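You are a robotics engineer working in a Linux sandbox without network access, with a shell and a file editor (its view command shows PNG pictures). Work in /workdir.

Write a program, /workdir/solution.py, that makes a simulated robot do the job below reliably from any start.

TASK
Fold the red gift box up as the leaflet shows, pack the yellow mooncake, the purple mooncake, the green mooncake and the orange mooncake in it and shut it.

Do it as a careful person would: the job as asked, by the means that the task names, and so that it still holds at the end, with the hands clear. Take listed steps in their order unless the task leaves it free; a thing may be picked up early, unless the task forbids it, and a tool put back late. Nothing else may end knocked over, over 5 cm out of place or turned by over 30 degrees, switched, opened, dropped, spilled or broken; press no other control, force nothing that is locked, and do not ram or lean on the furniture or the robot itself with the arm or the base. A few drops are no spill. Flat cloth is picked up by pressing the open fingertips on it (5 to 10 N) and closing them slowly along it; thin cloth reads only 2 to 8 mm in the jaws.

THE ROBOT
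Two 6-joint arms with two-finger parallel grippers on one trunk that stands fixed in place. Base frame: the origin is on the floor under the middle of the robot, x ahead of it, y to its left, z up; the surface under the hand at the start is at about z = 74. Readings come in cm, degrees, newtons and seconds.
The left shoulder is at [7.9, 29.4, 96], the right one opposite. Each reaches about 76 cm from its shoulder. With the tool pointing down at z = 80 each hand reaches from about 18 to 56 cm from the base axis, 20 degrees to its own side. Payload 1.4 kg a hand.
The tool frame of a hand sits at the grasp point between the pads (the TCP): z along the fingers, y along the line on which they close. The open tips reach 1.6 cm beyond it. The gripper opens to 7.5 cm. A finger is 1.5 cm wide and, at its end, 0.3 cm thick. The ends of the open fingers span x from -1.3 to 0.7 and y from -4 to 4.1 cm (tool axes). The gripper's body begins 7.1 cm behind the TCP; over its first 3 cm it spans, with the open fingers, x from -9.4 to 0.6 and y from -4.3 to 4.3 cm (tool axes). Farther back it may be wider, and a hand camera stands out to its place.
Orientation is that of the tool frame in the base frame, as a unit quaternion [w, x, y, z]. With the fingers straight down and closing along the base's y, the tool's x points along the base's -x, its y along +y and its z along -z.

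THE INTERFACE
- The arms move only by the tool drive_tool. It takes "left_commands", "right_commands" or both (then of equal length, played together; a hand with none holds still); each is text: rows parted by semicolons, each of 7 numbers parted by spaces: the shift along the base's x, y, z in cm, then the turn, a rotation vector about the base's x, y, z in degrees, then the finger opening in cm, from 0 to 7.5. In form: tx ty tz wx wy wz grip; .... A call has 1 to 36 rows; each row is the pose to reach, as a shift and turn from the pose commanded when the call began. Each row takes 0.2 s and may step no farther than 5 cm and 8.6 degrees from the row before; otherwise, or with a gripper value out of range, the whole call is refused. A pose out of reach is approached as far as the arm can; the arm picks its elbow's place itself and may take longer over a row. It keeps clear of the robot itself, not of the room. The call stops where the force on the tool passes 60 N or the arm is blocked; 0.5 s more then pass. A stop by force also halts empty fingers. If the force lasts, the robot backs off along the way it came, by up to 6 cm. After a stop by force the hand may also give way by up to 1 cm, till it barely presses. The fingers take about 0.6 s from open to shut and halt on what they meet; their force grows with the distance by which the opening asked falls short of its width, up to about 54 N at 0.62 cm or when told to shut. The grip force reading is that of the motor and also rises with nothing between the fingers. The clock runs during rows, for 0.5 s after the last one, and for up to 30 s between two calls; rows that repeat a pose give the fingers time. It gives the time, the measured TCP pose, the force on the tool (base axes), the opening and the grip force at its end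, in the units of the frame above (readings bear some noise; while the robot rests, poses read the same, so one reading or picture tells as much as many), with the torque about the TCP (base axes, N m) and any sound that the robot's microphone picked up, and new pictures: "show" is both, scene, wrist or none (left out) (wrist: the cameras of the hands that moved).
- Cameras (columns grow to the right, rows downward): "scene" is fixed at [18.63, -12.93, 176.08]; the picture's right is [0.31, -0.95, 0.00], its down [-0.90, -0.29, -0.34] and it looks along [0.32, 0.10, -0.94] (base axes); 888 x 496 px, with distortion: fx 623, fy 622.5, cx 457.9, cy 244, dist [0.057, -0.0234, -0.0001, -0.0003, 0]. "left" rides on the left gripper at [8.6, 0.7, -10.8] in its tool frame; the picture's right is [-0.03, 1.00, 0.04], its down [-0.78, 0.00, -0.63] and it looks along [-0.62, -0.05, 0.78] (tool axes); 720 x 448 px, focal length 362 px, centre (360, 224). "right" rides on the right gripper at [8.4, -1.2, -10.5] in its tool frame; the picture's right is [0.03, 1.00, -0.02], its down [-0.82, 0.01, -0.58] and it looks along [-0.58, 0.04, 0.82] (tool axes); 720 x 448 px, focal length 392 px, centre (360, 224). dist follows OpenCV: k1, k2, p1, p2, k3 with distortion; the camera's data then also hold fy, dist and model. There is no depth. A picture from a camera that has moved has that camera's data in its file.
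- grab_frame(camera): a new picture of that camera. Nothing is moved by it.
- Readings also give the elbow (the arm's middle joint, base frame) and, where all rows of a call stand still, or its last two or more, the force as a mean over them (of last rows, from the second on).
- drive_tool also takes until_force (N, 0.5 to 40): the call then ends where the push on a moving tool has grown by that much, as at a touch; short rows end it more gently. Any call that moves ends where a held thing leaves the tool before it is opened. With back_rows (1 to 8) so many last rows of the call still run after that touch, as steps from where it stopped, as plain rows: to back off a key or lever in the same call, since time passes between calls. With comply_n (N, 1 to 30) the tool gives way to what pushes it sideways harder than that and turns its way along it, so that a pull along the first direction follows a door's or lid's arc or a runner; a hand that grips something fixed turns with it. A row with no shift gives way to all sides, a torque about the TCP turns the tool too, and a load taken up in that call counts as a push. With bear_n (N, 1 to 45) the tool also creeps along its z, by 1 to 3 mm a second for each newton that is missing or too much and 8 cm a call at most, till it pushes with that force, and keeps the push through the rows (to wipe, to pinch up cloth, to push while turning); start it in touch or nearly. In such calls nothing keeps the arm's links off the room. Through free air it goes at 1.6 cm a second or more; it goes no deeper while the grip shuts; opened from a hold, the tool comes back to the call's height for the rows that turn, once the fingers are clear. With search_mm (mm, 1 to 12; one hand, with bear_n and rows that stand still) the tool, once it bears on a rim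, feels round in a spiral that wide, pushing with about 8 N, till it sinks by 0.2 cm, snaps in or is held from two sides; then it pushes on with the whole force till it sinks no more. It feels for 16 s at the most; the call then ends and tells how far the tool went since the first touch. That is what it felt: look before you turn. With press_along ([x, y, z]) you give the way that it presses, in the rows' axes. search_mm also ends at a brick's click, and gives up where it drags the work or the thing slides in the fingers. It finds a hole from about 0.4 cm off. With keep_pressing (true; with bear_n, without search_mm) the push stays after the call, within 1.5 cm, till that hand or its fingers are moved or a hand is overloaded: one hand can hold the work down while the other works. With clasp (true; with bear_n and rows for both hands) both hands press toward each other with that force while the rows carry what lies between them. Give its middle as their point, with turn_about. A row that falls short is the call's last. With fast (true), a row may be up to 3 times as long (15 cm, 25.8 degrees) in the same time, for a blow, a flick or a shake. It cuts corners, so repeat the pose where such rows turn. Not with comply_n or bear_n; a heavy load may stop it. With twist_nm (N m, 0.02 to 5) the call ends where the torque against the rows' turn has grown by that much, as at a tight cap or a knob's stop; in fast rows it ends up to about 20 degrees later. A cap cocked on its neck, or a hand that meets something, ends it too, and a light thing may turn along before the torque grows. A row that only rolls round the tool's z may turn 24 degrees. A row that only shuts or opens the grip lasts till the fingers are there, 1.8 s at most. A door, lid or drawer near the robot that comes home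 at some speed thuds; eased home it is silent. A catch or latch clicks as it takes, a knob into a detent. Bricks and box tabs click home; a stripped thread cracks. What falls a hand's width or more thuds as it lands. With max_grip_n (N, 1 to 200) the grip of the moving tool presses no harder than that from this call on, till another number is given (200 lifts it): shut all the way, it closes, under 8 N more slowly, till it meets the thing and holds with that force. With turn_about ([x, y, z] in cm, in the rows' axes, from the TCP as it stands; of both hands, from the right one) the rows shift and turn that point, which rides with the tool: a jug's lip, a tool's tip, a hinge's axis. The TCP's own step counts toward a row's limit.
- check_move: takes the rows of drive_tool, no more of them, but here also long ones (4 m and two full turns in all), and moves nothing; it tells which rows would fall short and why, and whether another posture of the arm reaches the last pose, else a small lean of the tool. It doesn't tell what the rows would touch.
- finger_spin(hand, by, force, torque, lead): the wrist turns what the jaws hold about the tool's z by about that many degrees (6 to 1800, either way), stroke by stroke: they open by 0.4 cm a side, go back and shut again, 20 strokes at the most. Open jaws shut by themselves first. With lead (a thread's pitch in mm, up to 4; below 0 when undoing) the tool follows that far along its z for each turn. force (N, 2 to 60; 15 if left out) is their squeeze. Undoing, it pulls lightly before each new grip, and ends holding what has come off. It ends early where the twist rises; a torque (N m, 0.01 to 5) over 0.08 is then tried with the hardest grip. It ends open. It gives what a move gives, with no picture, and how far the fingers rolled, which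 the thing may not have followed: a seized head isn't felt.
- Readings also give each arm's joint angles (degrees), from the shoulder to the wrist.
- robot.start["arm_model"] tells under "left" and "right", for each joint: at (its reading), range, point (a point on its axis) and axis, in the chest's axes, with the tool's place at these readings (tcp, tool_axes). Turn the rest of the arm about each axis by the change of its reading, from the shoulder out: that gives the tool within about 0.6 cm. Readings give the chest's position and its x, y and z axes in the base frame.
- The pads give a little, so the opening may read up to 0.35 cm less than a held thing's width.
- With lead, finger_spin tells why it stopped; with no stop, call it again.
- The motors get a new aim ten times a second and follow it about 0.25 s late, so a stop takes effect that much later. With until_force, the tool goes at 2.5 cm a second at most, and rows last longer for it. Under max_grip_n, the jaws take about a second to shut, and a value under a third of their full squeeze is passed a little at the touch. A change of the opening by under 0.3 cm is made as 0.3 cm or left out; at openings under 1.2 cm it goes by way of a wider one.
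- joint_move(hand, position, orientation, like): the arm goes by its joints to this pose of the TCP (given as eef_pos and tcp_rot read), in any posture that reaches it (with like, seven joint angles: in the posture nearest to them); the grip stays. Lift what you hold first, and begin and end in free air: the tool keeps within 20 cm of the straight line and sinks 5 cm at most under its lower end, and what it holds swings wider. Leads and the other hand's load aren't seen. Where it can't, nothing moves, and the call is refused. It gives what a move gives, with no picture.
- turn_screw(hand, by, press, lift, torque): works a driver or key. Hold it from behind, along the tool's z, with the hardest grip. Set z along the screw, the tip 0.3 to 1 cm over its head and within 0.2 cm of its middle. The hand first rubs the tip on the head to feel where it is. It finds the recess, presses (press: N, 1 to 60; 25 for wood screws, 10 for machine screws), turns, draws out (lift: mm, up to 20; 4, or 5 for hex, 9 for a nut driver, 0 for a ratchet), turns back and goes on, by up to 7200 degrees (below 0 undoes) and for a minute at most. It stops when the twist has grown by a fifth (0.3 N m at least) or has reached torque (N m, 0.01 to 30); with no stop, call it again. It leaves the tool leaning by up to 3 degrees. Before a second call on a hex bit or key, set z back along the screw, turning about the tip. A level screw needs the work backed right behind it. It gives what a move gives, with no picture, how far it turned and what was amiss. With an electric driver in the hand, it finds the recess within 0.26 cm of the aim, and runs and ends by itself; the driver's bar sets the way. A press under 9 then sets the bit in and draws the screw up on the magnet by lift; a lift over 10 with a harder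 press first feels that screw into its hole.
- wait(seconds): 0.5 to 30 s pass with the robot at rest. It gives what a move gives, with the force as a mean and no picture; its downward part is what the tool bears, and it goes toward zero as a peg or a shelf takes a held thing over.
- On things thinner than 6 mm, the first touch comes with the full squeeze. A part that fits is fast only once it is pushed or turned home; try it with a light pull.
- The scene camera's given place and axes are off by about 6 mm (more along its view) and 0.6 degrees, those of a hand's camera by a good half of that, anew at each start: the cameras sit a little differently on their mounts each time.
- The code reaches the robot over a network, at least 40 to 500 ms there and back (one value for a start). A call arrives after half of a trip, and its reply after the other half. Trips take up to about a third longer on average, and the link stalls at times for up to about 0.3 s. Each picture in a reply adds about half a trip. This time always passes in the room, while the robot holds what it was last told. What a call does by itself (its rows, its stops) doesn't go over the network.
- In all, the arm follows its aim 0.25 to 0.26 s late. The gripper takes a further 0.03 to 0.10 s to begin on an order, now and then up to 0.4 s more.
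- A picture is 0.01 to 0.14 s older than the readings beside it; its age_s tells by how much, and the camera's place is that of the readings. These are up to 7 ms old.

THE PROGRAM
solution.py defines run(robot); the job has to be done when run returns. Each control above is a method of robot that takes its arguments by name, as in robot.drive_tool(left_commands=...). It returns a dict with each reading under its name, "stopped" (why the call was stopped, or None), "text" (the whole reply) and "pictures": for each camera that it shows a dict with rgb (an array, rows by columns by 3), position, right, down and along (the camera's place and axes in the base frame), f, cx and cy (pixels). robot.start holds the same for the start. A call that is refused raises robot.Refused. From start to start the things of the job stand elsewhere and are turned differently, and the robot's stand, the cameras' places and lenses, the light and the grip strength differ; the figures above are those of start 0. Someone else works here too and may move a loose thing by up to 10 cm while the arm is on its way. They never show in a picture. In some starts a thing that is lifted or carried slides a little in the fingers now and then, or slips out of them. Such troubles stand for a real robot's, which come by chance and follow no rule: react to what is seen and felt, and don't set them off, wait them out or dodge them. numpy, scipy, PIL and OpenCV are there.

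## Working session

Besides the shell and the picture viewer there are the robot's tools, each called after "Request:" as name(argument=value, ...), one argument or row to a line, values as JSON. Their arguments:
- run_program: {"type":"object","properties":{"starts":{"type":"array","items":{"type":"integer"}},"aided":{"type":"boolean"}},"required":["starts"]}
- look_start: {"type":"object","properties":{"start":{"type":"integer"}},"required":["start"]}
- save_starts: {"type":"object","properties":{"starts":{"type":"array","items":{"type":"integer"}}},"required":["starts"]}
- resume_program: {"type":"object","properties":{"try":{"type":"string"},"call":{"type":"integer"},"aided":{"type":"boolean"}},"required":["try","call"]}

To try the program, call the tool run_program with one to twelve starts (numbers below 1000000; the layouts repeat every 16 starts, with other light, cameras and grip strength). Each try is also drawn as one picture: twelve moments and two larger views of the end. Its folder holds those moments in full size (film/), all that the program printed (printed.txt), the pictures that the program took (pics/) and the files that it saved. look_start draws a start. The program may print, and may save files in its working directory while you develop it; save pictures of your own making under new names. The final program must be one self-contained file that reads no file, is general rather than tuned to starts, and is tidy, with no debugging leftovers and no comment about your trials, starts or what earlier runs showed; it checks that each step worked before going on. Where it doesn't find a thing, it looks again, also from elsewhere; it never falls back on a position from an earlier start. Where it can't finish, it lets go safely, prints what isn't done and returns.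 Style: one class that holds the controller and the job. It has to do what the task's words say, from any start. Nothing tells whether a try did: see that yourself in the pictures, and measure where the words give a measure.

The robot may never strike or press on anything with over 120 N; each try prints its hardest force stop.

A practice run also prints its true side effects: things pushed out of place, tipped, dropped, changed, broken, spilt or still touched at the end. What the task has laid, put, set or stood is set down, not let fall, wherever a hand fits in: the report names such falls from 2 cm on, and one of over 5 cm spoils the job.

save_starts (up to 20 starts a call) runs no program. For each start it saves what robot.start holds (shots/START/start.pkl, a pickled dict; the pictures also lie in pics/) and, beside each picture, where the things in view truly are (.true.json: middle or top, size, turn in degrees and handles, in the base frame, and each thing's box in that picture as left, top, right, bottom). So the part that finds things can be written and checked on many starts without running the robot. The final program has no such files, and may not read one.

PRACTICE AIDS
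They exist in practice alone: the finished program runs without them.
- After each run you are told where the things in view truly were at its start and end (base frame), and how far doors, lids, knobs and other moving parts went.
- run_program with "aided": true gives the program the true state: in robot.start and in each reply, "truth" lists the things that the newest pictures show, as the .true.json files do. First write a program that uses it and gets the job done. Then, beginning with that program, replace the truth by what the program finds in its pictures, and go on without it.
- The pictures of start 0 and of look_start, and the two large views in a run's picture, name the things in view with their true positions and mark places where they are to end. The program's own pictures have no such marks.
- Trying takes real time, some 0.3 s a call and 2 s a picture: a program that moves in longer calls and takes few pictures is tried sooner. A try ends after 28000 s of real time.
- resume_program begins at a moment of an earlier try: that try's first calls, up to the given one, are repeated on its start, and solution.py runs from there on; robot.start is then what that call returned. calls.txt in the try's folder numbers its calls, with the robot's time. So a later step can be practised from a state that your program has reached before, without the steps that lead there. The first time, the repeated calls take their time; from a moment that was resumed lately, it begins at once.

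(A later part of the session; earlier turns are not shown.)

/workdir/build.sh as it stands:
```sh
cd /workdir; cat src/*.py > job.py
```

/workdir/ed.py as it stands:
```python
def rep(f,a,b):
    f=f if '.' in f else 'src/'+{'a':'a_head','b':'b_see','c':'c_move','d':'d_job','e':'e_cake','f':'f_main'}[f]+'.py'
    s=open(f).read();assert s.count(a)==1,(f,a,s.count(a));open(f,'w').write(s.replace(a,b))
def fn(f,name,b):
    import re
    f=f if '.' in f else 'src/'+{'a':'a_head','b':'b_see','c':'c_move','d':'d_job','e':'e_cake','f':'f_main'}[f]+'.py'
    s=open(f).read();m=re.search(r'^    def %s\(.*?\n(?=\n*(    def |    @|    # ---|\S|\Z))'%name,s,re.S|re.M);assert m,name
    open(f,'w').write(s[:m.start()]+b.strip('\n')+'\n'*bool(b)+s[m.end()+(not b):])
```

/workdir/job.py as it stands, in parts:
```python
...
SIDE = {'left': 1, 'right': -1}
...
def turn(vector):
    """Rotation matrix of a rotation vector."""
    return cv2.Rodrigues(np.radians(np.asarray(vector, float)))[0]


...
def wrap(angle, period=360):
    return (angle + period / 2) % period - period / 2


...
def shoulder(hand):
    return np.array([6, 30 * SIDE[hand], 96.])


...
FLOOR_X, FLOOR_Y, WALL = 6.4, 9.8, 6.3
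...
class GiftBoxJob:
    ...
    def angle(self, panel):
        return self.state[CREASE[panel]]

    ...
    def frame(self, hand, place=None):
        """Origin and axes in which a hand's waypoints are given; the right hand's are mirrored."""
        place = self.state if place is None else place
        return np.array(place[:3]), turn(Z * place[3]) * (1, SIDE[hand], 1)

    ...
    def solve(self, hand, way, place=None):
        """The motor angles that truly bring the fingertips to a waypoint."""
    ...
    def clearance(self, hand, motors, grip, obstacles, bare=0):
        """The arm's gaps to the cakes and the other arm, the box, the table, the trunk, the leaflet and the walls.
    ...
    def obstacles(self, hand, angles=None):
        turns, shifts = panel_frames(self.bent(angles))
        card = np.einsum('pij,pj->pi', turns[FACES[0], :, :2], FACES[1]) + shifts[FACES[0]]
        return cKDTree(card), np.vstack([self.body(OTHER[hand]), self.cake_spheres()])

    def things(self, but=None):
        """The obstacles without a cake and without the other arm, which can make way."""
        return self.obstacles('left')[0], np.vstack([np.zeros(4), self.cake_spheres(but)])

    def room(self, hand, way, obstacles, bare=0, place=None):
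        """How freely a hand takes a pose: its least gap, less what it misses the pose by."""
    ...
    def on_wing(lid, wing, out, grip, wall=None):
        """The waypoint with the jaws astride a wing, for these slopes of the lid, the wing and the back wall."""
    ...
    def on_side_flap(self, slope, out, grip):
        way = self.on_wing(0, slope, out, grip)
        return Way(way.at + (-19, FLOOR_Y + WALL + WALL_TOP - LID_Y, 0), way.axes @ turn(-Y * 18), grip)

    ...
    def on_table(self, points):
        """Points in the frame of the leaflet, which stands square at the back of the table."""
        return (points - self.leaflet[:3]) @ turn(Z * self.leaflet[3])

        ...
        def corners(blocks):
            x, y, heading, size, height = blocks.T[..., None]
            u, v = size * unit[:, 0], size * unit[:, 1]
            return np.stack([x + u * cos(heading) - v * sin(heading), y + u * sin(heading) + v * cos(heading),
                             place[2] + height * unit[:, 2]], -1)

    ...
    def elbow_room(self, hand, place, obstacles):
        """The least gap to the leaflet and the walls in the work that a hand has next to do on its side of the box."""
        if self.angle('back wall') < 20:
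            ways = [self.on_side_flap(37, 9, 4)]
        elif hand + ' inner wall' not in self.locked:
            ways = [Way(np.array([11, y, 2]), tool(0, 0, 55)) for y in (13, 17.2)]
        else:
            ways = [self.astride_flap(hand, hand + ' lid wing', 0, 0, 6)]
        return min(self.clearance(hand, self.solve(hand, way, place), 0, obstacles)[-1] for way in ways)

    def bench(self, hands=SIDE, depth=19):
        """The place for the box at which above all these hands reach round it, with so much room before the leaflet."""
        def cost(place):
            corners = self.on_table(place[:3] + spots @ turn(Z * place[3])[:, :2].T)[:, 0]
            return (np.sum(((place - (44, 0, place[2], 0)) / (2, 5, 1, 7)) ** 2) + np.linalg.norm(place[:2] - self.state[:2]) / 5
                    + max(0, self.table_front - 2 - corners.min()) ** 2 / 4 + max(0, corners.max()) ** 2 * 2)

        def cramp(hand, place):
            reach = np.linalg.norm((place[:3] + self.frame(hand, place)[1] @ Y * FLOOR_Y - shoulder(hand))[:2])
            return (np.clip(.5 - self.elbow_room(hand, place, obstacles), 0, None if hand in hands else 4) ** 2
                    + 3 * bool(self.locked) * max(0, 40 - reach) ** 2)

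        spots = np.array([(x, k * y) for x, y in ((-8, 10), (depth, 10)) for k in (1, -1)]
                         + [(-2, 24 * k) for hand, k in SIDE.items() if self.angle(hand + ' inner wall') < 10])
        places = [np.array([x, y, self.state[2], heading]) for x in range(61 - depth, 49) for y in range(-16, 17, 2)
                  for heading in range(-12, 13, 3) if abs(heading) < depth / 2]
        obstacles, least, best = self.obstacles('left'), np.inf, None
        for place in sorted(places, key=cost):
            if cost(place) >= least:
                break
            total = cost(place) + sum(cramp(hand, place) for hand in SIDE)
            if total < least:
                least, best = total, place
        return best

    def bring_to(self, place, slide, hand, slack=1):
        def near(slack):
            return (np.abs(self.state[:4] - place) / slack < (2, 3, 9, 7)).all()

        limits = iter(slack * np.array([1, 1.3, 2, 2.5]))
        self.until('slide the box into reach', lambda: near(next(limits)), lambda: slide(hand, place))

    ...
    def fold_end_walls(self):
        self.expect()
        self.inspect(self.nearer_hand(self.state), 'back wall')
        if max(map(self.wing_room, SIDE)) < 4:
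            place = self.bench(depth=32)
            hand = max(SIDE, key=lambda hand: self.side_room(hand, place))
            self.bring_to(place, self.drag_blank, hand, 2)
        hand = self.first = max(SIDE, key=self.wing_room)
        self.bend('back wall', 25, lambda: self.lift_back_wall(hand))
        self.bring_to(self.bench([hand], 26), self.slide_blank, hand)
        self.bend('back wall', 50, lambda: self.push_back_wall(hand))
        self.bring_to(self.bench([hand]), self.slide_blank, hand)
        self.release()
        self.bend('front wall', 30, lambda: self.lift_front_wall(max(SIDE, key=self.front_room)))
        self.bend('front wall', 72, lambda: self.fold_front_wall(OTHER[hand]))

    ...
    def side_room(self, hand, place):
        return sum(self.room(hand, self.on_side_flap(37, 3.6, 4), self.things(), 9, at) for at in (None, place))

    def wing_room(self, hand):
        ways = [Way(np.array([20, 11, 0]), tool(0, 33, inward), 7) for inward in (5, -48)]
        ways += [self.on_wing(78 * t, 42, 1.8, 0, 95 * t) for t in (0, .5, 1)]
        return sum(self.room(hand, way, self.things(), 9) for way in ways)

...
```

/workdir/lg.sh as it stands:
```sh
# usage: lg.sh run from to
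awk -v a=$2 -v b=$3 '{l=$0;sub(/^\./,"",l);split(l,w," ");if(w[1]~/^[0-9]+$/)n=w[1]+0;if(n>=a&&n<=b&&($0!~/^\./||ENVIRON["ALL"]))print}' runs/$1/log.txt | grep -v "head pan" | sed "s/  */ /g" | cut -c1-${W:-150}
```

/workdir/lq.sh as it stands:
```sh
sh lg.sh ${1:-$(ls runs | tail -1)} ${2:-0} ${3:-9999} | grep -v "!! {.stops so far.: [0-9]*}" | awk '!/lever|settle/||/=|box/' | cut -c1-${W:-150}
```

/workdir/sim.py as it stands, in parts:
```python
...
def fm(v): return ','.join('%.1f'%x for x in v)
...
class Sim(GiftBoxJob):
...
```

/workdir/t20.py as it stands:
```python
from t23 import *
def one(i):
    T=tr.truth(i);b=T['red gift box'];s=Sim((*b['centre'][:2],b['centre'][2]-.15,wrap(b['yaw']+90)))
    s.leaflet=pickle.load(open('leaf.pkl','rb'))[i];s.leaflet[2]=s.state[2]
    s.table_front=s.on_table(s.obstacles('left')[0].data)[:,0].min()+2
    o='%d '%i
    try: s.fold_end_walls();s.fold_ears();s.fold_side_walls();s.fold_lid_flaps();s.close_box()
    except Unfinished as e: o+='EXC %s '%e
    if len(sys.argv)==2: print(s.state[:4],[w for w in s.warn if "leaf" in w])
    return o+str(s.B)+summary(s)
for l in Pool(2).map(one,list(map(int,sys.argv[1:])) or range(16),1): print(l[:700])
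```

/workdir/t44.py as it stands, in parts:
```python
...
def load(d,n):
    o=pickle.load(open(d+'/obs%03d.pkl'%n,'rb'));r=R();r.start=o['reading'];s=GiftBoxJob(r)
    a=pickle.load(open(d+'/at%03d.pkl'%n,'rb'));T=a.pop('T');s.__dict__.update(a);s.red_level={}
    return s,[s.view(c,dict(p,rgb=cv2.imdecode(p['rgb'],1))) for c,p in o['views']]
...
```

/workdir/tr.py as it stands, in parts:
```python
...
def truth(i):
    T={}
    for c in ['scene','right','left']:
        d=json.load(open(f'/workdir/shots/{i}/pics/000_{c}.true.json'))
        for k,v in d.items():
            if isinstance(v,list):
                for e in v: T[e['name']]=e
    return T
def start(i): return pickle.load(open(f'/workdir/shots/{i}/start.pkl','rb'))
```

```bash
cd /workdir && cat t23.py sim.py | cut -c1-240 | head -60; grep -n "def on_table" -A6 src/*.py | cut -c1-170; python3 t20.py 8 6 1 2>&1 | cut -c1-700
```

```text
import os;os.environ['OMP_NUM_THREADS']=os.environ['OPENBLAS_NUM_THREADS']='1'
from sim import *
import sys,pickle
from multiprocessing import Pool
def summary(s):
    o={}
    for w in s.warn:
        p=w.split()[0].split('>');k=[x for x in p if x not in('travel','follow','steer','squeeze','until','bend','steady','hold_down','latch','let_go','slide_box')][-1]+':'+w.split()[1]
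        for n,v in re.findall(r'(trunk|leaf|cmd):(\S+)',w):
            if float(v)<(-.6 if n=='arm' else 0): o[k,n]=min(o.get((k,n),9),float(v))
        m=re.search(r'miss (\S+)cm (\d+)',w)
        if m and (int(m[2])>7 if p[-1]!='travel' else int(m[2])>25): o[k,'deg']=max(o.get((k,'deg'),0),int(m[2]))
    return ' | '.join('%s %s%s'%(*k,v) for k,v in o.items())
def one(p):
    s=Sim((p[0],p[1],74,p[2]),bw=58,llw=25);s.leaflet[0]=110;s.slide_box=lambda *a:0
    try: s.push_front_wall('left');s.fold_ears();s.fold_side_walls();s.fold_lid_flaps();s.close_box()
    except Unfinished as e: return str(p)+' EXC '+str(e)
    return str(p)+' '+summary(s)
if __name__=='__main__':
    for l in Pool(2).map(one,[(44,0,0),(41,0,0),(38,0,0),(47,0,0),(44,6,0),(44,12,0),(44,0,10),(44,0,-10),(41,0,-10),(41,6,-10),(41,-6,-10),(41,-6,-18),(41,6,10),(41,6,18),(41,12,0),(41,12,10)],1): print(l[:420])
from job import *
import traceback,tr
np.set_printoptions(suppress=True,linewidth=220,precision=1)
def fm(v): return ','.join('%.1f'%x for x in v)
class R: pass
class Sim(GiftBoxJob):
    def __init__(s,place=(44,0,74,0),**ang):
        r=R();r.start=tr.start(0);s.aim=None;r.Refused=KeyError
        super().__init__(r);s.state[:4]=place;s.leaflet=np.array([80,0,74,0.]);s.warn=[];s.set(**ang)
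        for h in SIDE: s.aim[h]=s.solve(h,Way((33,34,97),tool(0,15)),WORLD)
    def set(s,**ang):
        for n,i in CREASE.items():
            a=''.join(x[0] for x in n.split()) if n!='lid' else 'lid'
            if a in ang: s.state[i]=ang[a]
            if n[:4] in('left','righ') and a[1:] in ang: s.state[i]=ang[a[1:]]
    def motors(s,h): return s.aim[h] if s.aim else super().motors(h)
    def width(s,h): return s.grip[h]
    def put(s,h,way,tips=False):
        m=s.solve(h,way);s.aim[h]=m;s.grip[h]=way.grip if way.grip is not None else s.grip[h];at,ax=s.tip(h)
        c=s.clearance(h,m,s.grip[h],s.obstacles(h),0 if tips else 9)
        return np.r_[np.linalg.norm(at-way.at),np.linalg.norm(turn_of(ax@way.axes.T)),c]
    def gaps(s,h,skip=2.0):
        "gap of the hand (without the last cm of the fingers) to each panel"
        b=s.body(h);tip,ax=true_links(s.state,h,s.aim[h])[3];b=b[(b[:,:3]-tip)@ax[:,2]<-skip]
        T,S=panel_frames(s.state);o={}
        for i,n in enumerate(NAMES):
            l=(b[:,:3]-S[i])@T[i];out=np.maximum((BOUNDS[i,:,:2]@l[:,:2].T-BOUNDS[i,:,2:]).max(0),0)
            o[n]=(np.hypot(out,l[:,2]-.15)-.15-b[:,3]).min()
        return o
    def near(s,h,lim=.3,skip=2.0): return ' '.join('%s:%.1f'%(''.join(x[0] for x in n.split()),g) for n,g in s.gaps(h,skip).items() if g<lim)
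    def solve(s,h,way,place=None):
        m=super().solve(h,way,place);at,ax=s.tip(h,m,place)
        s.miss=np.maximum(getattr(s,'miss',0),[np.linalg.norm(at-way.at),np.linalg.norm(turn_of(ax@way.axes.T))]);return m
    def play(s,h,rows,**k):
        who='>'.join(f.name for f in traceback.extract_stack() if f.name not in('play','move','<module>','<lambda>','attempt'))
        ob=s.obstacles(h);c=np.min([s.clearance(h,m,g,ob,0 if who.endswith('travel') else 9) for m,g,_ in rows[::2]+rows[-1:]],0)
        w=' '.join('%s:%.1f'%(n,v) for n,v in zip(('arm','card','table','trunk','leaf'),c) if v<(.3 if n!='card' or who.endswith('travel') else -9))
        o=OTHER[h];ob_=s.body(o,s.aim[o]+s.give(o,s.aim[o],s.push[o]),s.grip[o])
        g=min((cdist(b[:,:3],ob_[:,:3])-b[:,3:]-ob_[:,3]).min() for b in (s.body(h,m+s.give(h,m,p),g) for m,g,p in rows[::2]+rows[-1:]))
        if g<3: w+=' cmd:%.1f'%(g-3)
src/e_cake.py:4:    def on_table(self, points):
src/e_cake.py-5-        """Points in the frame of the leaflet, which stands square at the back of the table."""
src/e_cake.py-6-        return (points - self.leaflet[:3]) @ turn(Z * self.leaflet[3])
src/e_cake.py-7-
src/e_cake.py-8-    @staticmethod
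src/e_cake.py-9-    def nearer_hand(place):
src/e_cake.py-10-        return 'left' if place[1] > 0 else 'right'
8 [[43, 0, 6], [44, 4, 6], [44, 4, 6], [43, -12, 6], [44, 4, 6], [44, 4, 6], [44, -12, 9], [42, -6, 9], [43, -8, 6], [43, -8, 6], [43, 0, -3]]lever:r deg10 | lift_back_wall:r leaf-1.3 | lift_back_wall:l cmd-0.7 | take_flap:r leaf-2.3 | push_back_wall:r leaf-1.9 | inspect:r leaf-1.9 | fold_ear:l leaf-0.1 | fold_ear:r leaf-1.1 | inspect:l cmd-0.7 | hold_front:l cmd-0.4 | twist:l deg8 | take_flap:l leaf-0.3 | twist:l cmd-0.4
6 [[44, 2, 0], [44, 2, 0], [44, 2, 0], [44, 2, 0], [44, 2, 0], [44, 2, 0], [44, 2, 0], [44, 2, 0], [44, 2, 0], [44, 2, 0]]lift_back_wall:l deg15 | lift_back_wall:r cmd-0.9 | inspect:r cmd-0.5 | hold_front:r cmd-0.2
1 [[35, 10, -12], [39, 8, -6], [42, 4, -9], [42, 4, -9], [42, 4, -9], [42, 4, -9], [42, 4, -9], [43, 2, 0], [43, 2, 0], [43, 2, 0], [43, 2, 0]]lift_back_wall:r cmd-1.2 | push_back_wall:l deg8 | fold_ear:r leaf-2.9 | inspect:r cmd-0.2
```

```bash
cd /workdir && cat > t55.py <<'EOF'
from t23 import *
i=8
T=tr.truth(i);b=T['red gift box'];s=Sim((*b['centre'][:2],b['centre'][2]-.15,wrap(b['yaw']+90)))
s.leaflet=pickle.load(open('leaf.pkl','rb'))[i];s.leaflet[2]=s.state[2]
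s.table_front=s.on_table(s.obstacles('left')[0].data)[:,0].min()+2
print(s.leaflet,s.table_front,TABLE_HALF,LEAFLET_HALF)
spots=np.array([(x,k*y) for x,y in((-8,10),(32,10),(-2,24)) for k in(1,-1)])
def one(p):
    place=np.array([p[0],p[1],s.state[2],p[2]]);s.state[:4]=place
    c=s.on_table(place[:3]+spots@turn(Z*place[3])[:,:2].T)[:,0]
    if s.table_front-2-c.min()>2 or c.max()>0: return
    o='%s over %.0f leaf %.0f side %.1f'%(p,s.table_front-2-c.min(),c.max(),s.room('left',s.on_side_flap(37,3.6,4),s.things(),9))
    ok=0
    for h,k in SIDE.items():
        w=(place[:3]+s.frame(h,place)[1]@(20,11.3,0)-shoulder(h));r=s.wing_room(h);ok=max(ok,r)
        o+=' | %s %.1f r%.0f b%.0f'%(h[0],r,np.hypot(*w[:2]),k*(np.degrees(np.arctan2(w[1],w[0]))-p[2]))
    return o if ok>2.5 else None
P=[(x,y,h) for x in(30,33,36,39,42) for y in(-8,-4,0,4,8) for h in(-24,-12,0,12,24)]
for l in Pool(2).map(one,P):
    if l: print(l)
EOF
python3 t55.py 2>&1 | cut -c1-200 | awk '$9>-1||NR==1' | head -70
```

```text
[ 46.  -42.   73.6 -38.9] -40.7850365754788 62 21
(30, -8, -24) over 1 leaf -0 side 2.0 | l 6.7 r59 b-13 | r -21.0 r38 b-29
(33, -4, -24) over 1 leaf -0 side 2.0 | l 6.9 r59 b-9 | r 1.5 r41 b-35
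```

```bash
cd /workdir && sed -i 's/return o if ok>2.5 else None/return o if ok>-3 else None/; s/c.min()>2 or/c.min()>5 or/' t55.py && python3 t55.py 2>&1 | cut -c1-200 | head -70
```

```text
[ 46.  -42.   73.6 -38.9] -40.7850365754788 62 21
(30, -8, -24) over 1 leaf -0 side 2.0 | l 6.7 r59 b-13 | r -21.0 r38 b-29
(30, -8, -12) over 4 leaf -1 side 1.6 | l 6.4 r55 b-22 | r 3.4 r42 b-21
(30, -4, -24) over 4 leaf -3 side 2.0 | l 7.9 r57 b-10 | r -2.0 r38 b-35
(33, -4, -24) over 1 leaf -0 side 2.0 | l 6.9 r59 b-9 | r 1.5 r41 b-35
(33, -4, -12) over 4 leaf -1 side 2.0 | l 7.3 r56 b-17 | r 4.8 r46 b-26
(33, 0, -24) over 4 leaf -3 side -1.7 | l 7.3 r57 b-5 | r 3.9 r42 b-40
(36, 0, -24) over 2 leaf -1 side -3.5 | l 6.1 r60 b-4 | r 2.4 r45 b-39
(36, 0, -12) over 4 leaf -1 side 0.1 | l 4.1 r57 b-12 | r 6.4 r49 b-29
(36, 4, -24) over 4 leaf -3 side -7.3 | l 1.6 r58 b-0 | r 5.8 r46 b-44
(39, 4, -24) over 2 leaf -1 side -9.2 | l -2.6 r61 b1 | r 5.3 r49 b-42
(39, 4, -12) over 4 leaf -1 side -5.7 | l -3.8 r58 b-7 | r 5.2 r54 b-33
(39, 8, -24) over 4 leaf -3 side -12.8 | l -9.8 r59 b4 | r 4.5 r51 b-47
(42, -8, 24) over 4 leaf -1 side -0.7 | l 3.5 r53 b-45 | r 3.2 r62 b5
(42, 8, -24) over 2 leaf -1 side -14.6 | l -14.8 r62 b5 | r 3.5 r53 b-45
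(42, 8, -12) over 4 leaf -1 side -11.3 | l -17.5 r60 b-3 | r 2.9 r58 b-35
```

```bash
cd /workdir && python3 -c "
from t23 import *
L=pickle.load(open('leaf.pkl','rb'))
print(list(tr.truth(8))[:40])
for i in range(16):
    T=tr.truth(i);b=T['red gift box'];s=Sim((*b['centre'][:2],b['centre'][2]-.15,wrap(b['yaw']+90)));s.leaflet=L[i]
    c=[s.on_table(np.array(e['centre']))[0] for k,e in T.items() if 'cake' in k]
    print(i,L[i],'%.1f'%s.on_table(s.obstacles('left')[0].data)[:,0].min(),'%.1f'%min(c,default=0),s.on_table(np.zeros(3))[:2])
" 2>&1 | cut -c1-400; ls runs/158_start200/pics | grep scene | sed -n 20,24p; grep -n "table_front" src/*.py | cut -c1-200
```

```text
['red gift box', 'yellow mooncake', 'red gift box inside', 'green mooncake', 'orange mooncake', 'red gift box lid', 'red gift box left front ear', 'red gift box right lid wing', 'red gift box tuck flap', 'red gift box left wall top', 'red gift box back wall', 'red gift box left inner wall', 'red gift box left outer wall', 'red gift box right back ear', 'leaflet', 'red gift box left lid wing']
0 [72.   4.  73.8 -0.3] -44.0 -41.2 [-72.   -4.4]
1 [ 62.  -10.   72.9 -12.7] -52.1 -34.4 [-62.7  -3.8]
2 [62.  12.  74.6 18. ] -45.4 -36.0 [-62.7   7.7]
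3 [ 76.  -10.   74.8  -0.5] -48.2 -40.8 [-76.1   9.3]
4 [ 68.   -8.   72.9 -13.7] -47.7 -35.2 [-68.   -8.3]
5 [ 68.  -12.   74.6 -10. ] -50.0 -36.9 [-69.1   0. ]
6 [80.  24.  72.9 13.2] -52.7 -35.6 [-83.4  -5.1]
7 [78.  26.  75.  14.9] -51.2 -39.0 [-82.1  -5. ]
8 [ 46.  -42.   73.7 -38.9] -42.8 -40.2 [-62.2   3.8]
9 [68.  18.  73.6  7.8] -47.3 -41.4 [-69.8  -8.6]
10 [74.   4.  74.1  3.1] -50.8 -37.5 [-74.1   0. ]
11 [82.  10.  74.7 -0. ] -52.5 -40.8 [-82.  -10.1]
12 [ 72.  -18.   73.2  -7. ] -47.5 -33.4 [-73.7   9. ]
13 [64.  12.  74.7  3.6] -46.9 -29.4 [-64.6  -7.9]
14 [76.   4.  73.4  3. ] -50.4 -43.5 [-76.1  -0. ]
15 [ 64.  -10.   74.4   1.6] -45.2 -35.7 [-63.7  11.8]
241_scene.png
257_scene.json
257_scene.png
284_scene.json
284_scene.png
src/b_see.py:31:        self.table_front = None
src/d_job.py:36:        self.table_front = self.on_table(self.obstacles('left')[0].data)[:, 0].min() + 2
src/e_cake.py:25:            if (self.table_front - 10 < back < 25 * (abs(side) > LEAFLET_HALF + 5) and abs(side) < TABLE_HALF
src/e_cake.py:229:        for back, side in np.mgrid[self.table_front + 6:5:2, -54:55:2].reshape(2, -1).T:
src/e_cake.py:234:                    + 10 * max(0, self.table_front + 4 + abs(side) / 10 - back))
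src/f_main.py:57:                    + max(0, self.table_front - 2 - corners.min()) ** 2 / 4 + max(0, corners.max()) ** 2 * 2)
```

```bash
cd /workdir && python3 - <<'EOF'
from t23 import *
import json
L=pickle.load(open('leaf.pkl','rb'))[8]
p='runs/158_start200/pics/257_scene'
im=cv2.imread(p+'.png');j=json.load(open(p+'.json'));print({k:v for k,v in j.items()}.keys())
pic=tr.start(8)['pictures']['scene']
R_=np.array([pic['right'],pic['down'],pic['along']])
for back in(-40,-45,-50,-55):
    P=np.array([L[:3]+turn(Z*L[3])@(back,y,0) for y in np.linspace(-20,62,30)])
    c=(P-pic['position'])@R_.T;px=c[:,:2]/c[:,2:]*pic['f']+(pic['cx'],pic['cy'])
    cv2.polylines(im,[px.astype(np.int32)],False,(255,255,0),1)
cv2.imwrite('v/m.png',im)
EOF
```

```text
dict_keys(['position', 'right', 'down', 'along', 'f', 'cx', 'cy', 'fy', 'dist', 'model', 'age_s'])
```

View /workdir/v/m.png

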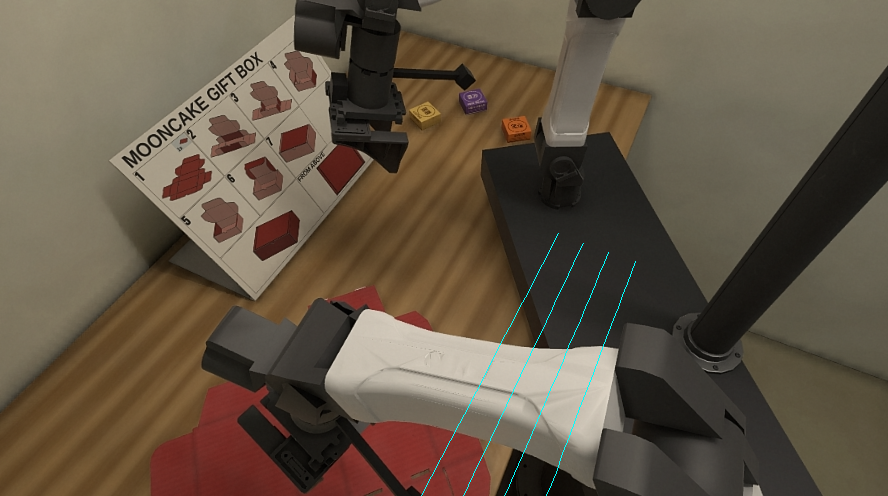

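```bash
cd /workdir && cp -r src src_158 && python3 t20.py 2 13 15 12 4 5 2>&1 | cut -c1-600 > t20.before; cat > e1.py <<'EOF'
from ed import *
rep('f', "def bench(self, hands=SIDE, depth=19):", "def bench(self, hands=SIDE, depth=19, ahead=44):")
rep('f', "(place - (44, 0, place[2], 0))", "(place - (ahead, 0, place[2], 0))")
rep('f', "self.table_front - 2 - corners.min()", "self.table_front - 6 - corners.min()")
rep('f', "self.bench(depth=32)", "self.bench(depth=32, ahead=34)")
EOF
PYTHONPATH=. python3 e1.py; sh build.sh; cat t20.before; echo; python3 t20.py 8 1 2 13 15 12 4 5 2>&1 | cut -c1-600
```

```text
2 [[40, -8, 6], [42, -6, 9], [42, -6, 9], [42, -6, 9], [42, -6, 9], [42, -6, 9], [44, -4, 0], [44, -4, 0], [44, -4, 0], [44, -4, 0]]lift_back_wall:r deg8 | push_back_wall:r deg9 | fold_ear:l leaf-3.0
13 [[39, 0, 3], [43, 0, 6], [43, 0, 6], [43, 0, 6], [43, 0, 6], [43, 0, 6], [44, 0, 0], [44, 0, 0], [44, 0, 0], [44, 0, 0]]lever:r deg12 | lift_back_wall:l cmd-0.2 | hold_front:l cmd-0.5
15 [[38, -2, 0], [44, 0, -3], [44, 0, -3], [44, 0, -3], [44, 0, -3], [44, 0, -3], [44, 0, 0], [44, 0, 0], [44, 0, 0], [44, 0, 0]]lift_back_wall:l deg10 | inspect:r cmd-0.6 | hold_front:r cmd-0.3
12 [[44, -2, 0], [44, -2, 0], [44, -2, 0], [44, -2, 0], [44, -2, 0], [44, -2, 0], [44, -2, 0], [44, -2, 0], [44, -2, 0], [44, -2, 0]]lift_back_wall:r deg12 | lift_back_wall:l cmd-0.1 | inspect:l cmd-0.5 | hold_front:l cmd-0.2
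4 [[42, 2, -3], [43, 0, -3], [43, 0, -3], [43, 0, -3], [43, 0, -3], [43, 0, -3], [44, 2, 0], [44, 2, 0], [44, 2, 0], [44, 2, 0]]lift_back_wall:l deg12 | lift_back_wall:r cmd-0.4 | inspect:r cmd-0.5 | hold_front:r cmd-0.2
5 [[43, 0, -3], [43, 0, -3], [43, 0, -3], [43, 0, -3], [43, 0, -3], [43, 0, -3], [44, 0, 0], [44, 0, 0], [44, 0, 0], [44, 0, 0]]hold_front:r cmd-0.5

8 [[34, -6, -3], [41, -10, 12], [43, -12, 6], [44, 6, 3], [43, -12, 6], [43, -12, 6], [44, 6, 3], [42, -6, 9], [43, -8, 6], [43, -8, 6], [43, 0, -3]]leave_flap:l trunk-1.2 | lift_back_wall:l leaf-1.4 | lift_back_wall:l deg11 | push_back_wall:l leaf-2.9 | inspect:l leaf-0.6 | swing:r leaf-0.4 | fold_ear:l leaf-0.1 | hold_front:r cmd-3.0 | fold_side:l cmd-0.4 | twist:l deg8
1 [[31, 2, -3], [39, 6, -9], [42, 4, -9], [42, 4, -9], [42, 4, -9], [42, 4, -9], [42, 4, -9], [43, 2, 0], [43, 2, 0], [43, 2, 0], [43, 2, 0]]drag_blank:l trunk-1.5 | leave_flap:l trunk-4.2 | inspect:l trunk-2.7 | lift_back_wall:l deg14 | lift_back_wall:r cmd-1.0 | push_back_wall:l deg11 | fold_ear:r leaf-2.9 | inspect:r cmd-0.2
2 [[40, -8, 6], [42, -6, 9], [42, -6, 9], [42, -6, 9], [42, -6, 9], [42, -6, 9], [44, -4, 0], [44, -4, 0], [44, -4, 0], [44, -4, 0]]lift_back_wall:r deg8 | push_back_wall:r deg9 | fold_ear:l leaf-3.0
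13 [[39, 0, 3], [43, 0, 6], [43, 0, 6], [43, 0, 6], [43, 0, 6], [43, 0, 6], [44, 0, 0], [44, 0, 0], [44, 0, 0], [44, 0, 0]]lever:r deg12 | lift_back_wall:l cmd-0.2 | hold_front:l cmd-0.5
15 [[38, -2, 0], [44, 0, -3], [44, 0, -3], [44, 0, -3], [44, 0, -3], [44, 0, -3], [44, 0, 0], [44, 0, 0], [44, 0, 0], [44, 0, 0]]lift_back_wall:l deg10 | inspect:r cmd-0.6 | hold_front:r cmd-0.3
12 [[44, -2, 0], [44, -2, 0], [44, -2, 0], [44, -2, 0], [44, -2, 0], [44, -2, 0], [44, -2, 0], [44, -2, 0], [44, -2, 0], [44, -2, 0]]lift_back_wall:r deg12 | lift_back_wall:l cmd-0.1 | inspect:l cmd-0.5 | hold_front:l cmd-0.2
4 [[42, 2, -3], [43, 0, -3], [43, 0, -3], [43, 0, -3], [43, 0, -3], [43, 0, -3], [44, 2, 0], [44, 2, 0], [44, 2, 0], [44, 2, 0]]lift_back_wall:l deg12 | lift_back_wall:r cmd-0.4 | inspect:r cmd-0.5 | hold_front:r cmd-0.2
5 [[43, 0, -3], [43, 0, -3], [43, 0, -3], [43, 0, -3], [43, 0, -3], [43, 0, -3], [44, 0, 0], [44, 0, 0], [44, 0, 0], [44, 0, 0]]hold_front:r cmd-0.5
```

```bash
cd /workdir && for a in 37 39 41; do sed -i "s/ahead=3[0-9])/ahead=$a)/" src/f_main.py; sh build.sh; grep -o "depth=32, ahead=.." job.py; python3 t20.py 8 1 2>&1 | cut -c1-600; done
```

```text
depth=32, ahead=37
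8 [[37, -2, -3], [44, 6, 3], [44, 6, 3], [43, -12, 6], [44, 6, 3], [44, 6, 3], [44, -12, 9], [42, -6, 9], [43, -8, 6], [43, -8, 6], [43, 0, -3]]lift_back_wall:r leaf-3.2 | lift_back_wall:r deg11 | lift_back_wall:l cmd-0.5 | push_back_wall:r leaf-0.8 | inspect:r leaf-0.6 | fold_ear:l leaf-0.1 | hold_front:l cmd-1.0 | twist:l deg8 | take_flap:l leaf-0.3 | twist:l cmd-0.4
1 [[32, 4, -6], [39, 6, -9], [42, 4, -9], [42, 4, -9], [42, 4, -9], [42, 4, -9], [42, 4, -9], [43, 2, 0], [43, 2, 0], [43, 2, 0], [43, 2, 0]]leave_flap:l trunk-1.6 | inspect:l trunk-0.1 | lift_back_wall:l deg12 | push_back_wall:l deg11 | fold_ear:r leaf-2.9 | inspect:r cmd-0.2
depth=32, ahead=39
8 [[38, -2, 0], [44, 6, 3], [44, 6, 3], [43, -12, 6], [44, 6, 3], [44, 6, 3], [44, -12, 9], [42, -6, 9], [43, -8, 6], [43, -8, 6], [43, 0, -3]]lift_back_wall:r leaf-4.6 | lift_back_wall:r deg10 | lift_back_wall:l cmd-0.7 | push_back_wall:r leaf-0.8 | inspect:r leaf-0.6 | fold_ear:l leaf-0.1 | hold_front:l cmd-1.0 | twist:l deg8 | take_flap:l leaf-0.3 | twist:l cmd-0.4
1 [[33, 6, -9], [39, 6, -9], [42, 4, -9], [42, 4, -9], [42, 4, -9], [42, 4, -9], [42, 4, -9], [43, 2, 0], [43, 2, 0], [43, 2, 0], [43, 2, 0]]lift_back_wall:l deg10 | push_back_wall:l deg11 | fold_ear:r leaf-2.9 | inspect:r cmd-0.2
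depth=32, ahead=41
8 [[40, -2, 6], [44, 6, 3], [44, 6, 3], [43, -12, 6], [44, 6, 3], [44, 6, 3], [44, -12, 9], [42, -6, 9], [43, -8, 6], [43, -8, 6], [43, 0, -3]]lift_back_wall:r leaf-2.4 | take_flap:r leaf-2.1 | push_back_wall:r leaf-0.8 | inspect:r leaf-0.6 | fold_ear:l leaf-0.1 | hold_front:l cmd-1.0 | twist:l deg8 | take_flap:l leaf-0.3 | twist:l cmd-0.4
1 [[34, 8, -12], [39, 6, -9], [42, 4, -9], [42, 4, -9], [42, 4, -9], [42, 4, -9], [42, 4, -9], [43, 2, 0], [43, 2, 0], [43, 2, 0], [43, 2, 0]]lift_back_wall:l deg8 | push_back_wall:l deg11 | fold_ear:r leaf-2.9 | inspect:r cmd-0.2
```

```bash
cd /workdir && cat > t55.py <<'EOF'
from t23 import *
i=int(sys.argv[1])
T=tr.truth(i);b=T['red gift box'];s=Sim((*b['centre'][:2],b['centre'][2]-.15,wrap(b['yaw']+90)))
s.leaflet=pickle.load(open('leaf.pkl','rb'))[i];s.leaflet[2]=s.state[2]
s.table_front=s.on_table(s.obstacles('left')[0].data)[:,0].min()+2
spots=np.array([(x,k*y) for x,y in((-8,10),(32,10),(-2,24)) for k in(1,-1)])
def one(p):
    place=np.array([p[0],p[1],s.state[2],p[2]]);s.state[:4]=place
    c=s.on_table(place[:3]+spots@turn(Z*place[3])[:,:2].T)[:,0]
    if s.table_front-2-c.min()>6 or c.max()>0: return
    th=s.things();side=min(s.room('left',s.on_side_flap(37,o,4),th,9) for o in(3.6,9))
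    if side<-1.5: return
    o='%s over %.0f leaf %.0f side %.1f'%(p,s.table_front-2-c.min(),c.max(),side)
    ok=-9
    for h,k in SIDE.items():
        w=(place[:3]+s.frame(h,place)[1]@(20,11.3,0)-shoulder(h));r=s.wing_room(h)
        u=s.on_wing(0,37,0,4.5)
        g=[s.clearance(h,s.solve(h,way),3,th)[3:].min() for way in(u._replace(at=u.at+(0,7,.5)),s.on_wing(50,30,8,3))]
        ok=max(ok,min(*g,r-3))
        o+=' | %s %.1f %s r%.0f b%.0f'%(h[0],r,fm(g),np.hypot(*w[:2]),k*(np.degrees(np.arctan2(w[1],w[0]))-p[2]))
    return o if ok>-1.2 else None
P=[(x,y,h) for x in(32,34,36,38,40,42) for y in range(-12,10,2) for h in range(-18,25,6)]
for l in Pool(2).map(one,P):
    if l: print(l)
EOF
python3 t55.py 8 2>&1 | cut -c1-200 | head -70
```

```text
(32, -6, -18) over 2 leaf -0 side 1.7 | l 7.3 1.7,7.4 r58 b-15 | r 2.6 1.1,3.6 r42 b-28
(32, -6, -12) over 3 leaf -0 side 2.0 | l 6.8 0.8,8.6 r56 b-19 | r 4.3 -0.8,6.6 r44 b-23
(32, -6, -6) over 5 leaf -1 side 0.8 | l 6.4 0.4,10.0 r54 b-24 | r 4.3 -2.5,8.9 r46 b-19
(32, -4, -18) over 3 leaf -1 side -0.4 | l 7.9 -0.2,5.6 r57 b-13 | r 2.5 2.5,2.9 r43 b-30
(32, -4, -12) over 5 leaf -2 side 1.7 | l 7.4 -1.0,6.8 r55 b-17 | r 4.3 0.8,6.3 r45 b-26
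(32, -2, -12) over 6 leaf -3 side -0.4 | l 7.4 -2.9,4.9 r54 b-16 | r 4.5 2.4,5.8 r45 b-28
(34, -6, 0) over 6 leaf -1 side 0.2 | l 5.8 -0.8,10.4 r54 b-27 | r 4.0 -5.1,11.9 r50 b-15
(34, -4, -12) over 3 leaf -0 side 0.5 | l 7.2 -2.4,5.5 r57 b-17 | r 4.6 -0.6,7.3 r46 b-25
```

```bash
cd /workdir && cat > e1.py <<'EOF'
from ed import *
rep('f', "ways = [self.on_side_flap(37, 9, 4)]", "ways = [self.on_side_flap(37, 9, 4), self.on_wing(0, 37, 9, 4)]")
rep('f', "ways += [self.on_wing(78 * t, 42, 1.8, 0, 95 * t) for t in (0, .5, 1)]", "ways += [self.on_wing(78 * t, 42, 1.8, 0, 95 * t) for t in (0, .5, 1)]")
EOF
PYTHONPATH=. python3 e1.py; for a in 37 39 41; do sed -i "s/depth=32, ahead=[34][0-9])/depth=32, ahead=$a)/" src/f_main.py; sh build.sh; grep -o "depth=32, ahead=.." job.py; python3 t20.py 8 1 2>&1 | cut -c1-500; done
```

```text
depth=32, ahead=37
8 [[33, -6, -9], [41, -10, 12], [43, -12, 6], [44, 6, 3], [43, -12, 6], [43, -12, 6], [44, 6, 3], [42, -6, 9], [43, -8, 6], [43, -8, 6], [43, 0, -3]]lift_back_wall:l leaf-0.6 | lift_back_wall:l deg10 | push_back_wall:l leaf-2.9 | inspect:l leaf-0.6 | swing:r leaf-0.4 | fold_ear:l leaf-0.1 | hold_front:r cmd-3.0 | fold_side:l cmd-0.4 | twist:l deg8
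1 [[32, 4, -6], [39, 6, -9], [42, 4, -9], [42, 4, -9], [42, 4, -9], [42, 4, -9], [42, 4, -9], [43, 2, 0], [43, 2, 0], [43, 2, 0], [43, 2, 0]]leave_flap:l trunk-1.6 | inspect:l trunk-0.1 | lift_back_wall:l deg12 | push_back_wall:l deg11 | fold_ear:r leaf-2.9 | inspect:r cmd-0.2
depth=32, ahead=39
8 [[33, -6, -9], [41, -10, 12], [43, -12, 6], [44, 6, 3], [43, -12, 6], [43, -12, 6], [44, 6, 3], [42, -6, 9], [43, -8, 6], [43, -8, 6], [43, 0, -3]]lift_back_wall:l leaf-0.6 | lift_back_wall:l deg10 | push_back_wall:l leaf-2.9 | inspect:l leaf-0.6 | swing:r leaf-0.4 | fold_ear:l leaf-0.1 | hold_front:r cmd-3.0 | fold_side:l cmd-0.4 | twist:l deg8
1 [[33, 6, -9], [39, 6, -9], [42, 4, -9], [42, 4, -9], [42, 4, -9], [42, 4, -9], [42, 4, -9], [43, 2, 0], [43, 2, 0], [43, 2, 0], [43, 2, 0]]lift_back_wall:l deg10 | push_back_wall:l deg11 | fold_ear:r leaf-2.9 | inspect:r cmd-0.2
depth=32, ahead=41
8 [[33, -6, -9], [41, -10, 12], [43, -12, 6], [44, 6, 3], [43, -12, 6], [43, -12, 6], [44, 6, 3], [42, -6, 9], [43, -8, 6], [43, -8, 6], [43, 0, -3]]lift_back_wall:l leaf-0.6 | lift_back_wall:l deg10 | push_back_wall:l leaf-2.9 | inspect:l leaf-0.6 | swing:r leaf-0.4 | fold_ear:l leaf-0.1 | hold_front:r cmd-3.0 | fold_side:l cmd-0.4 | twist:l deg8
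1 [[34, 8, -12], [39, 6, -9], [42, 4, -9], [42, 4, -9], [42, 4, -9], [42, 4, -9], [42, 4, -9], [43, 2, 0], [43, 2, 0], [43, 2, 0], [43, 2, 0]]lift_back_wall:l deg8 | push_back_wall:l deg11 | fold_ear:r leaf-2.9 | inspect:r cmd-0.2
```

```bash
cd /workdir && cat > e1.py <<'EOF'
from ed import *
rep('f', "ways = [self.on_side_flap(37, 9, 4), self.on_wing(0, 37, 9, 4)]", "ways = [self.on_side_flap(37, 9, 4)] + [self.on_wing(0, 37, 9, 4)] * (hand == self.first)")
rep('f', """        if max(map(self.wing_room, SIDE)) < 4:
            place = self.bench(depth=32, ahead=41)
            hand = max(SIDE, key=lambda hand: self.side_room(hand, place))
            self.bring_to(place, self.drag_blank, hand, 2)
        hand = self.first = max(SIDE, key=self.wing_room)
""", """        hand = self.first = max(SIDE, key=self.wing_room)
        if self.wing_room(hand) < 4:
            hand = self.first = min(SIDE, key=lambda hand: abs(self.on_table(shoulder(hand))[1]))
            place = self.bench(depth=32, ahead=39)
            self.bring_to(place, self.drag_blank, max(SIDE, key=lambda hand: self.side_room(hand, place)), 2)
""")
EOF
PYTHONPATH=. python3 e1.py; sh build.sh; python3 t20.py 8 1 2>&1 | cut -c1-500; python3 t55.py 1 | cut -c1-200 | awk 'NR%3==0' | head -40
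```

```text
8 [[41, 0, 6], [44, 6, 3], [44, 6, 3], [43, -12, 6], [44, 6, 3], [44, 6, 3], [44, -12, 9], [42, -6, 9], [43, -8, 6], [43, -8, 6], [43, 0, -3]]lift_back_wall:r leaf-0.8 | lift_back_wall:l cmd-0.9 | take_flap:r leaf-1.0 | push_back_wall:r leaf-0.8 | inspect:r leaf-0.6 | fold_ear:l leaf-0.1 | hold_front:l cmd-1.0 | twist:l deg8 | take_flap:l leaf-0.3 | twist:l cmd-0.4
1 [[33, 6, -9], [39, 6, -9], [42, 4, -9], [42, 4, -9], [42, 4, -9], [42, 4, -9], [42, 4, -9], [43, 2, 0], [43, 2, 0], [43, 2, 0], [43, 2, 0]]lift_back_wall:l deg10 | push_back_wall:l deg11 | fold_ear:r leaf-2.9 | inspect:r cmd-0.2
(32, 8, -18) over -10 leaf -0 side 2.0 | l 8.0 5.0,12.8 r52 b-2 | r 4.6 8.9,3.8 r47 b-45
```

```bash
cd /workdir && cat > e1.py <<'EOF'
from ed import *
rep('f', "def bench(self, hands=SIDE, depth=19, ahead=44):", "def bench(self, hands=SIDE, depth=19):")
rep('f', "(place - (ahead, 0, place[2], 0))", "(place - (44, 0, place[2], 0))")
rep('f', "self.bench(depth=32, ahead=39)", "self.bench(depth=32)")
rep('f', """            reach = np.linalg.norm((place[:3] + self.frame(hand, place)[1] @ Y * FLOOR_Y - shoulder(hand))[:2])
""", """            wall, wing = (np.linalg.norm((place[:3] + self.frame(hand, place)[1] @ spot - shoulder(hand))[:2])
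                          for spot in (FLOOR_Y * Y, (20, 11, 0)))
""")
rep('f', """                    + 3 * bool(self.locked) * max(0, 40 - reach) ** 2)
""", """                    + 3 * bool(self.locked) * max(0, 40 - wall) ** 2
                    + (hand == self.first and self.angle('back wall') < 20) * max(0, wing - 51) ** 2)
""")
EOF
PYTHONPATH=. python3 e1.py; sh build.sh; python3 t20.py 8 1 2>&1 | cut -c1-500; W=170 sh lq.sh 158_start208 820 835
```

```text
8 [[37, -2, -6], [44, 6, 3], [44, 6, 3], [43, -12, 6], [44, 6, 3], [44, 6, 3], [44, -12, 9], [42, -6, 9], [43, -8, 6], [43, -8, 6], [43, 0, -3]]leave_flap:l leaf-0.4 | inspect:l leaf-0.4 | lift_back_wall:r leaf-2.5 | lift_back_wall:r deg12 | lift_back_wall:l cmd-0.1 | push_back_wall:r leaf-0.8 | inspect:r leaf-0.6 | fold_ear:l leaf-0.1 | hold_front:l cmd-1.0 | twist:l deg8 | take_flap:l leaf-0.3 | twist:l cmd-0.4
1 [[34, 10, -9], [39, 8, -6], [42, 4, -9], [42, 4, -9], [42, 4, -9], [42, 4, -9], [42, 4, -9], [43, 2, 0], [43, 2, 0], [43, 2, 0], [43, 2, 0]]lift_back_wall:l deg8 | push_back_wall:l deg8 | fold_ear:r leaf-2.9 | inspect:r cmd-0.2
 820 OBS ls 0.84 0.2,0.0,-0.1,-0.6 fw=89 bw=89 tf=67 lfe=90 lbe=90 llw=100? low=89 lwt=87 liw=93 rfe=90 rbe=90 row=89 rwt=87 riw=93 0.2s
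 823 OBS ls 0.89 0.2,0.1,-0.1,-0.5 fw=89 bw=89 tf=67 lfe=90 lbe=90 llw=100 low=89 lwt=87 liw=93 rfe=90 rbe=90 row=89 rwt=87 riw=93 0.2s
-- fold the right lid wing 823 
-- fold the right lid wing 823 
 824 let_go r -3.2,9.4,11.2 e 0.4,-0.3,0.6 w2.6 rwt=88
 827 OBS rs 0.87 0.3,-0.0,-0.1,-0.5 fw=89 bw=89 tf=67 lfe=90 lbe=90 llw=98 low=89 lwt=87 liw=93 rfe=90 rbe=90 row=89 rwt=87 riw=93 0.2s
 829 hold_wall l -1.6,9.5,3.8 e -0.1,0.0,-0.1 w3.0 
 830 squeeze l -1.3,9.4,4.0 e 0.2,-0.1,0.1 w0.9 llw=89
 831 hold_wall l -1.7,9.3,3.6 e -0.2,-0.2,-0.3 w0.9 
 834 OBS rs 0.89 0.3,-0.1,-0.1,-0.6 fw=89 bw=89 tf=67 lfe=90 lbe=90 llw=96(89) low=89 lwt=87 liw=93 rfe=90 rbe=90 row=89 rwt=87 riw=93 0.2s
```

```bash
cd /workdir && cat > e1.py <<'EOF'
from ed import *
fn('f','bench','''    def bench(self, hands=SIDE, depth=19):
        """The place for the box at which above all these hands reach round it, with so much room before the leaflet."""
        def cost(place):
            corners = self.on_table(place[:3] + spots @ turn(Z * place[3])[:, :2].T)[:, 0]
            return (np.sum(((place - (44, 0, place[2], 0)) / (4 if flat else 2, 5, 1, 7)) ** 2)
                    + np.linalg.norm(place[:2] - self.state[:2]) / 5
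                    + max(0, self.table_front - 6 - corners.min()) ** 2 / 4 + max(0, corners.max()) ** 2 * 2)

        def cramp(hand, place):
            wall, wing = (np.linalg.norm((place[:3] + self.frame(hand, place)[1] @ spot - shoulder(hand))[:2])
                          for spot in (FLOOR_Y * Y, (20, 11, 0)))
            return (np.clip(.5 - self.elbow_room(hand, place, obstacles), 0, None if hand in hands else 4) ** 2
                    + 3 * bool(self.locked) * max(0, 40 - wall) ** 2 + (flat and hand == self.first) * max(0, wing - 51) ** 2)

        flat = self.angle('back wall') < 20
        spots = np.array([(x, k * y) for x, y in ((-8, 10), (depth, 10)) for k in (1, -1)]
                         + [(-2, 24 * k) for hand, k in SIDE.items() if self.angle(hand + ' inner wall') < 10])
        places = [np.array([x, y, self.state[2], heading]) for x in range(61 - depth, 49) for y in range(-16, 17, 2)
                  for heading in range(-12, 13, 3) if abs(heading) < depth / 2]
        obstacles, least, best = self.obstacles('left'), np.inf, None
        for place in sorted(places, key=cost):
            if cost(place) >= least:
                break
            total = cost(place) + sum(cramp(hand, place) for hand in SIDE)
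            if total < least:
                least, best = total, place
        return best
''')
EOF
PYTHONPATH=. python3 e1.py; sh build.sh; python3 t20.py 8 1 2>&1 | cut -c1-500; W=150 sh lq.sh 158_start208 800 819 | cut -c1-110
```

```text
8 [[36, -2, -6], [44, 6, 3], [44, 6, 3], [43, -12, 6], [44, 6, 3], [44, 6, 3], [44, -12, 9], [42, -6, 9], [43, -8, 6], [43, -8, 6], [43, 0, -3]]lift_back_wall:r leaf-1.8 | lift_back_wall:r deg13 | lift_back_wall:l cmd-0.2 | push_back_wall:r leaf-0.8 | inspect:r leaf-0.6 | fold_ear:l leaf-0.1 | hold_front:l cmd-1.0 | twist:l deg8 | take_flap:l leaf-0.3 | twist:l cmd-0.4
1 [[31, 2, -3], [39, 6, -9], [42, 4, -9], [42, 4, -9], [42, 4, -9], [42, 4, -9], [42, 4, -9], [43, 2, 0], [43, 2, 0], [43, 2, 0], [43, 2, 0]]drag_blank:l trunk-1.5 | leave_flap:l trunk-4.2 | inspect:l trunk-2.7 | lift_back_wall:l deg14 | lift_back_wall:r cmd-1.0 | push_back_wall:l deg11 | fold_ear:r leaf-2.9 | inspect:r cmd-0.2
 801 twist l 3.9,10.3,11.0 e -0.3,0.1,0.0 w0.2 llw=58
 802 leave_fla l -0.4,13.3,13.4 e 0.2,0.1,0.5 w3.0 
 805 OBS ls 0.88 0.2,0.1,-0.1,0.8 fw=89 bw=90 tf=68 lfe=90 lbe=90 llw=58? low=89 lwt=87 liw=93 rfe=90 rbe=90 r
 808 OBS ls 0.90 0.2,0.1,-0.1,0.8 fw=89 bw=90 tf=67 lfe=90 lbe=90 llw=58 low=89 lwt=87 liw=93 rfe=90 rbe=90 ro
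 810 fold_wing l 5.8,11.6,11.3 e -0.2,-0.2,0.1 w5.2 
 811 follow l 5.0,9.1,11.4 e -0.6,-0.6,0.2 w5.2 F2.6 llw=87
 812 follow l 5.4,8.6,11.4 e -0.2,-0.1,0.2 w5.2 F1.5 llw=95
 813 follow l 5.0,7.3,11.3 e -0.5,-0.2,0.0 w4.6 F1.2 llw=115 lid=-1
 814 follow l 5.3,6.5,11.3 e -0.3,0.1,0.1 w3.0 F1.0 llw=134
 815 fold_wing l 6.2,5.9,11.3 e 0.0,0.2,0.1 w1.3 llw=165 lid=-3
 817 fold_wing l 5.6,14.9,11.4 e 0.1,0.1,0.1 w5.0 llw=98
 818 travel l -7.2,16.6,23.1 e -0.0,-0.4,0.6 w7.5 lid=-1
```

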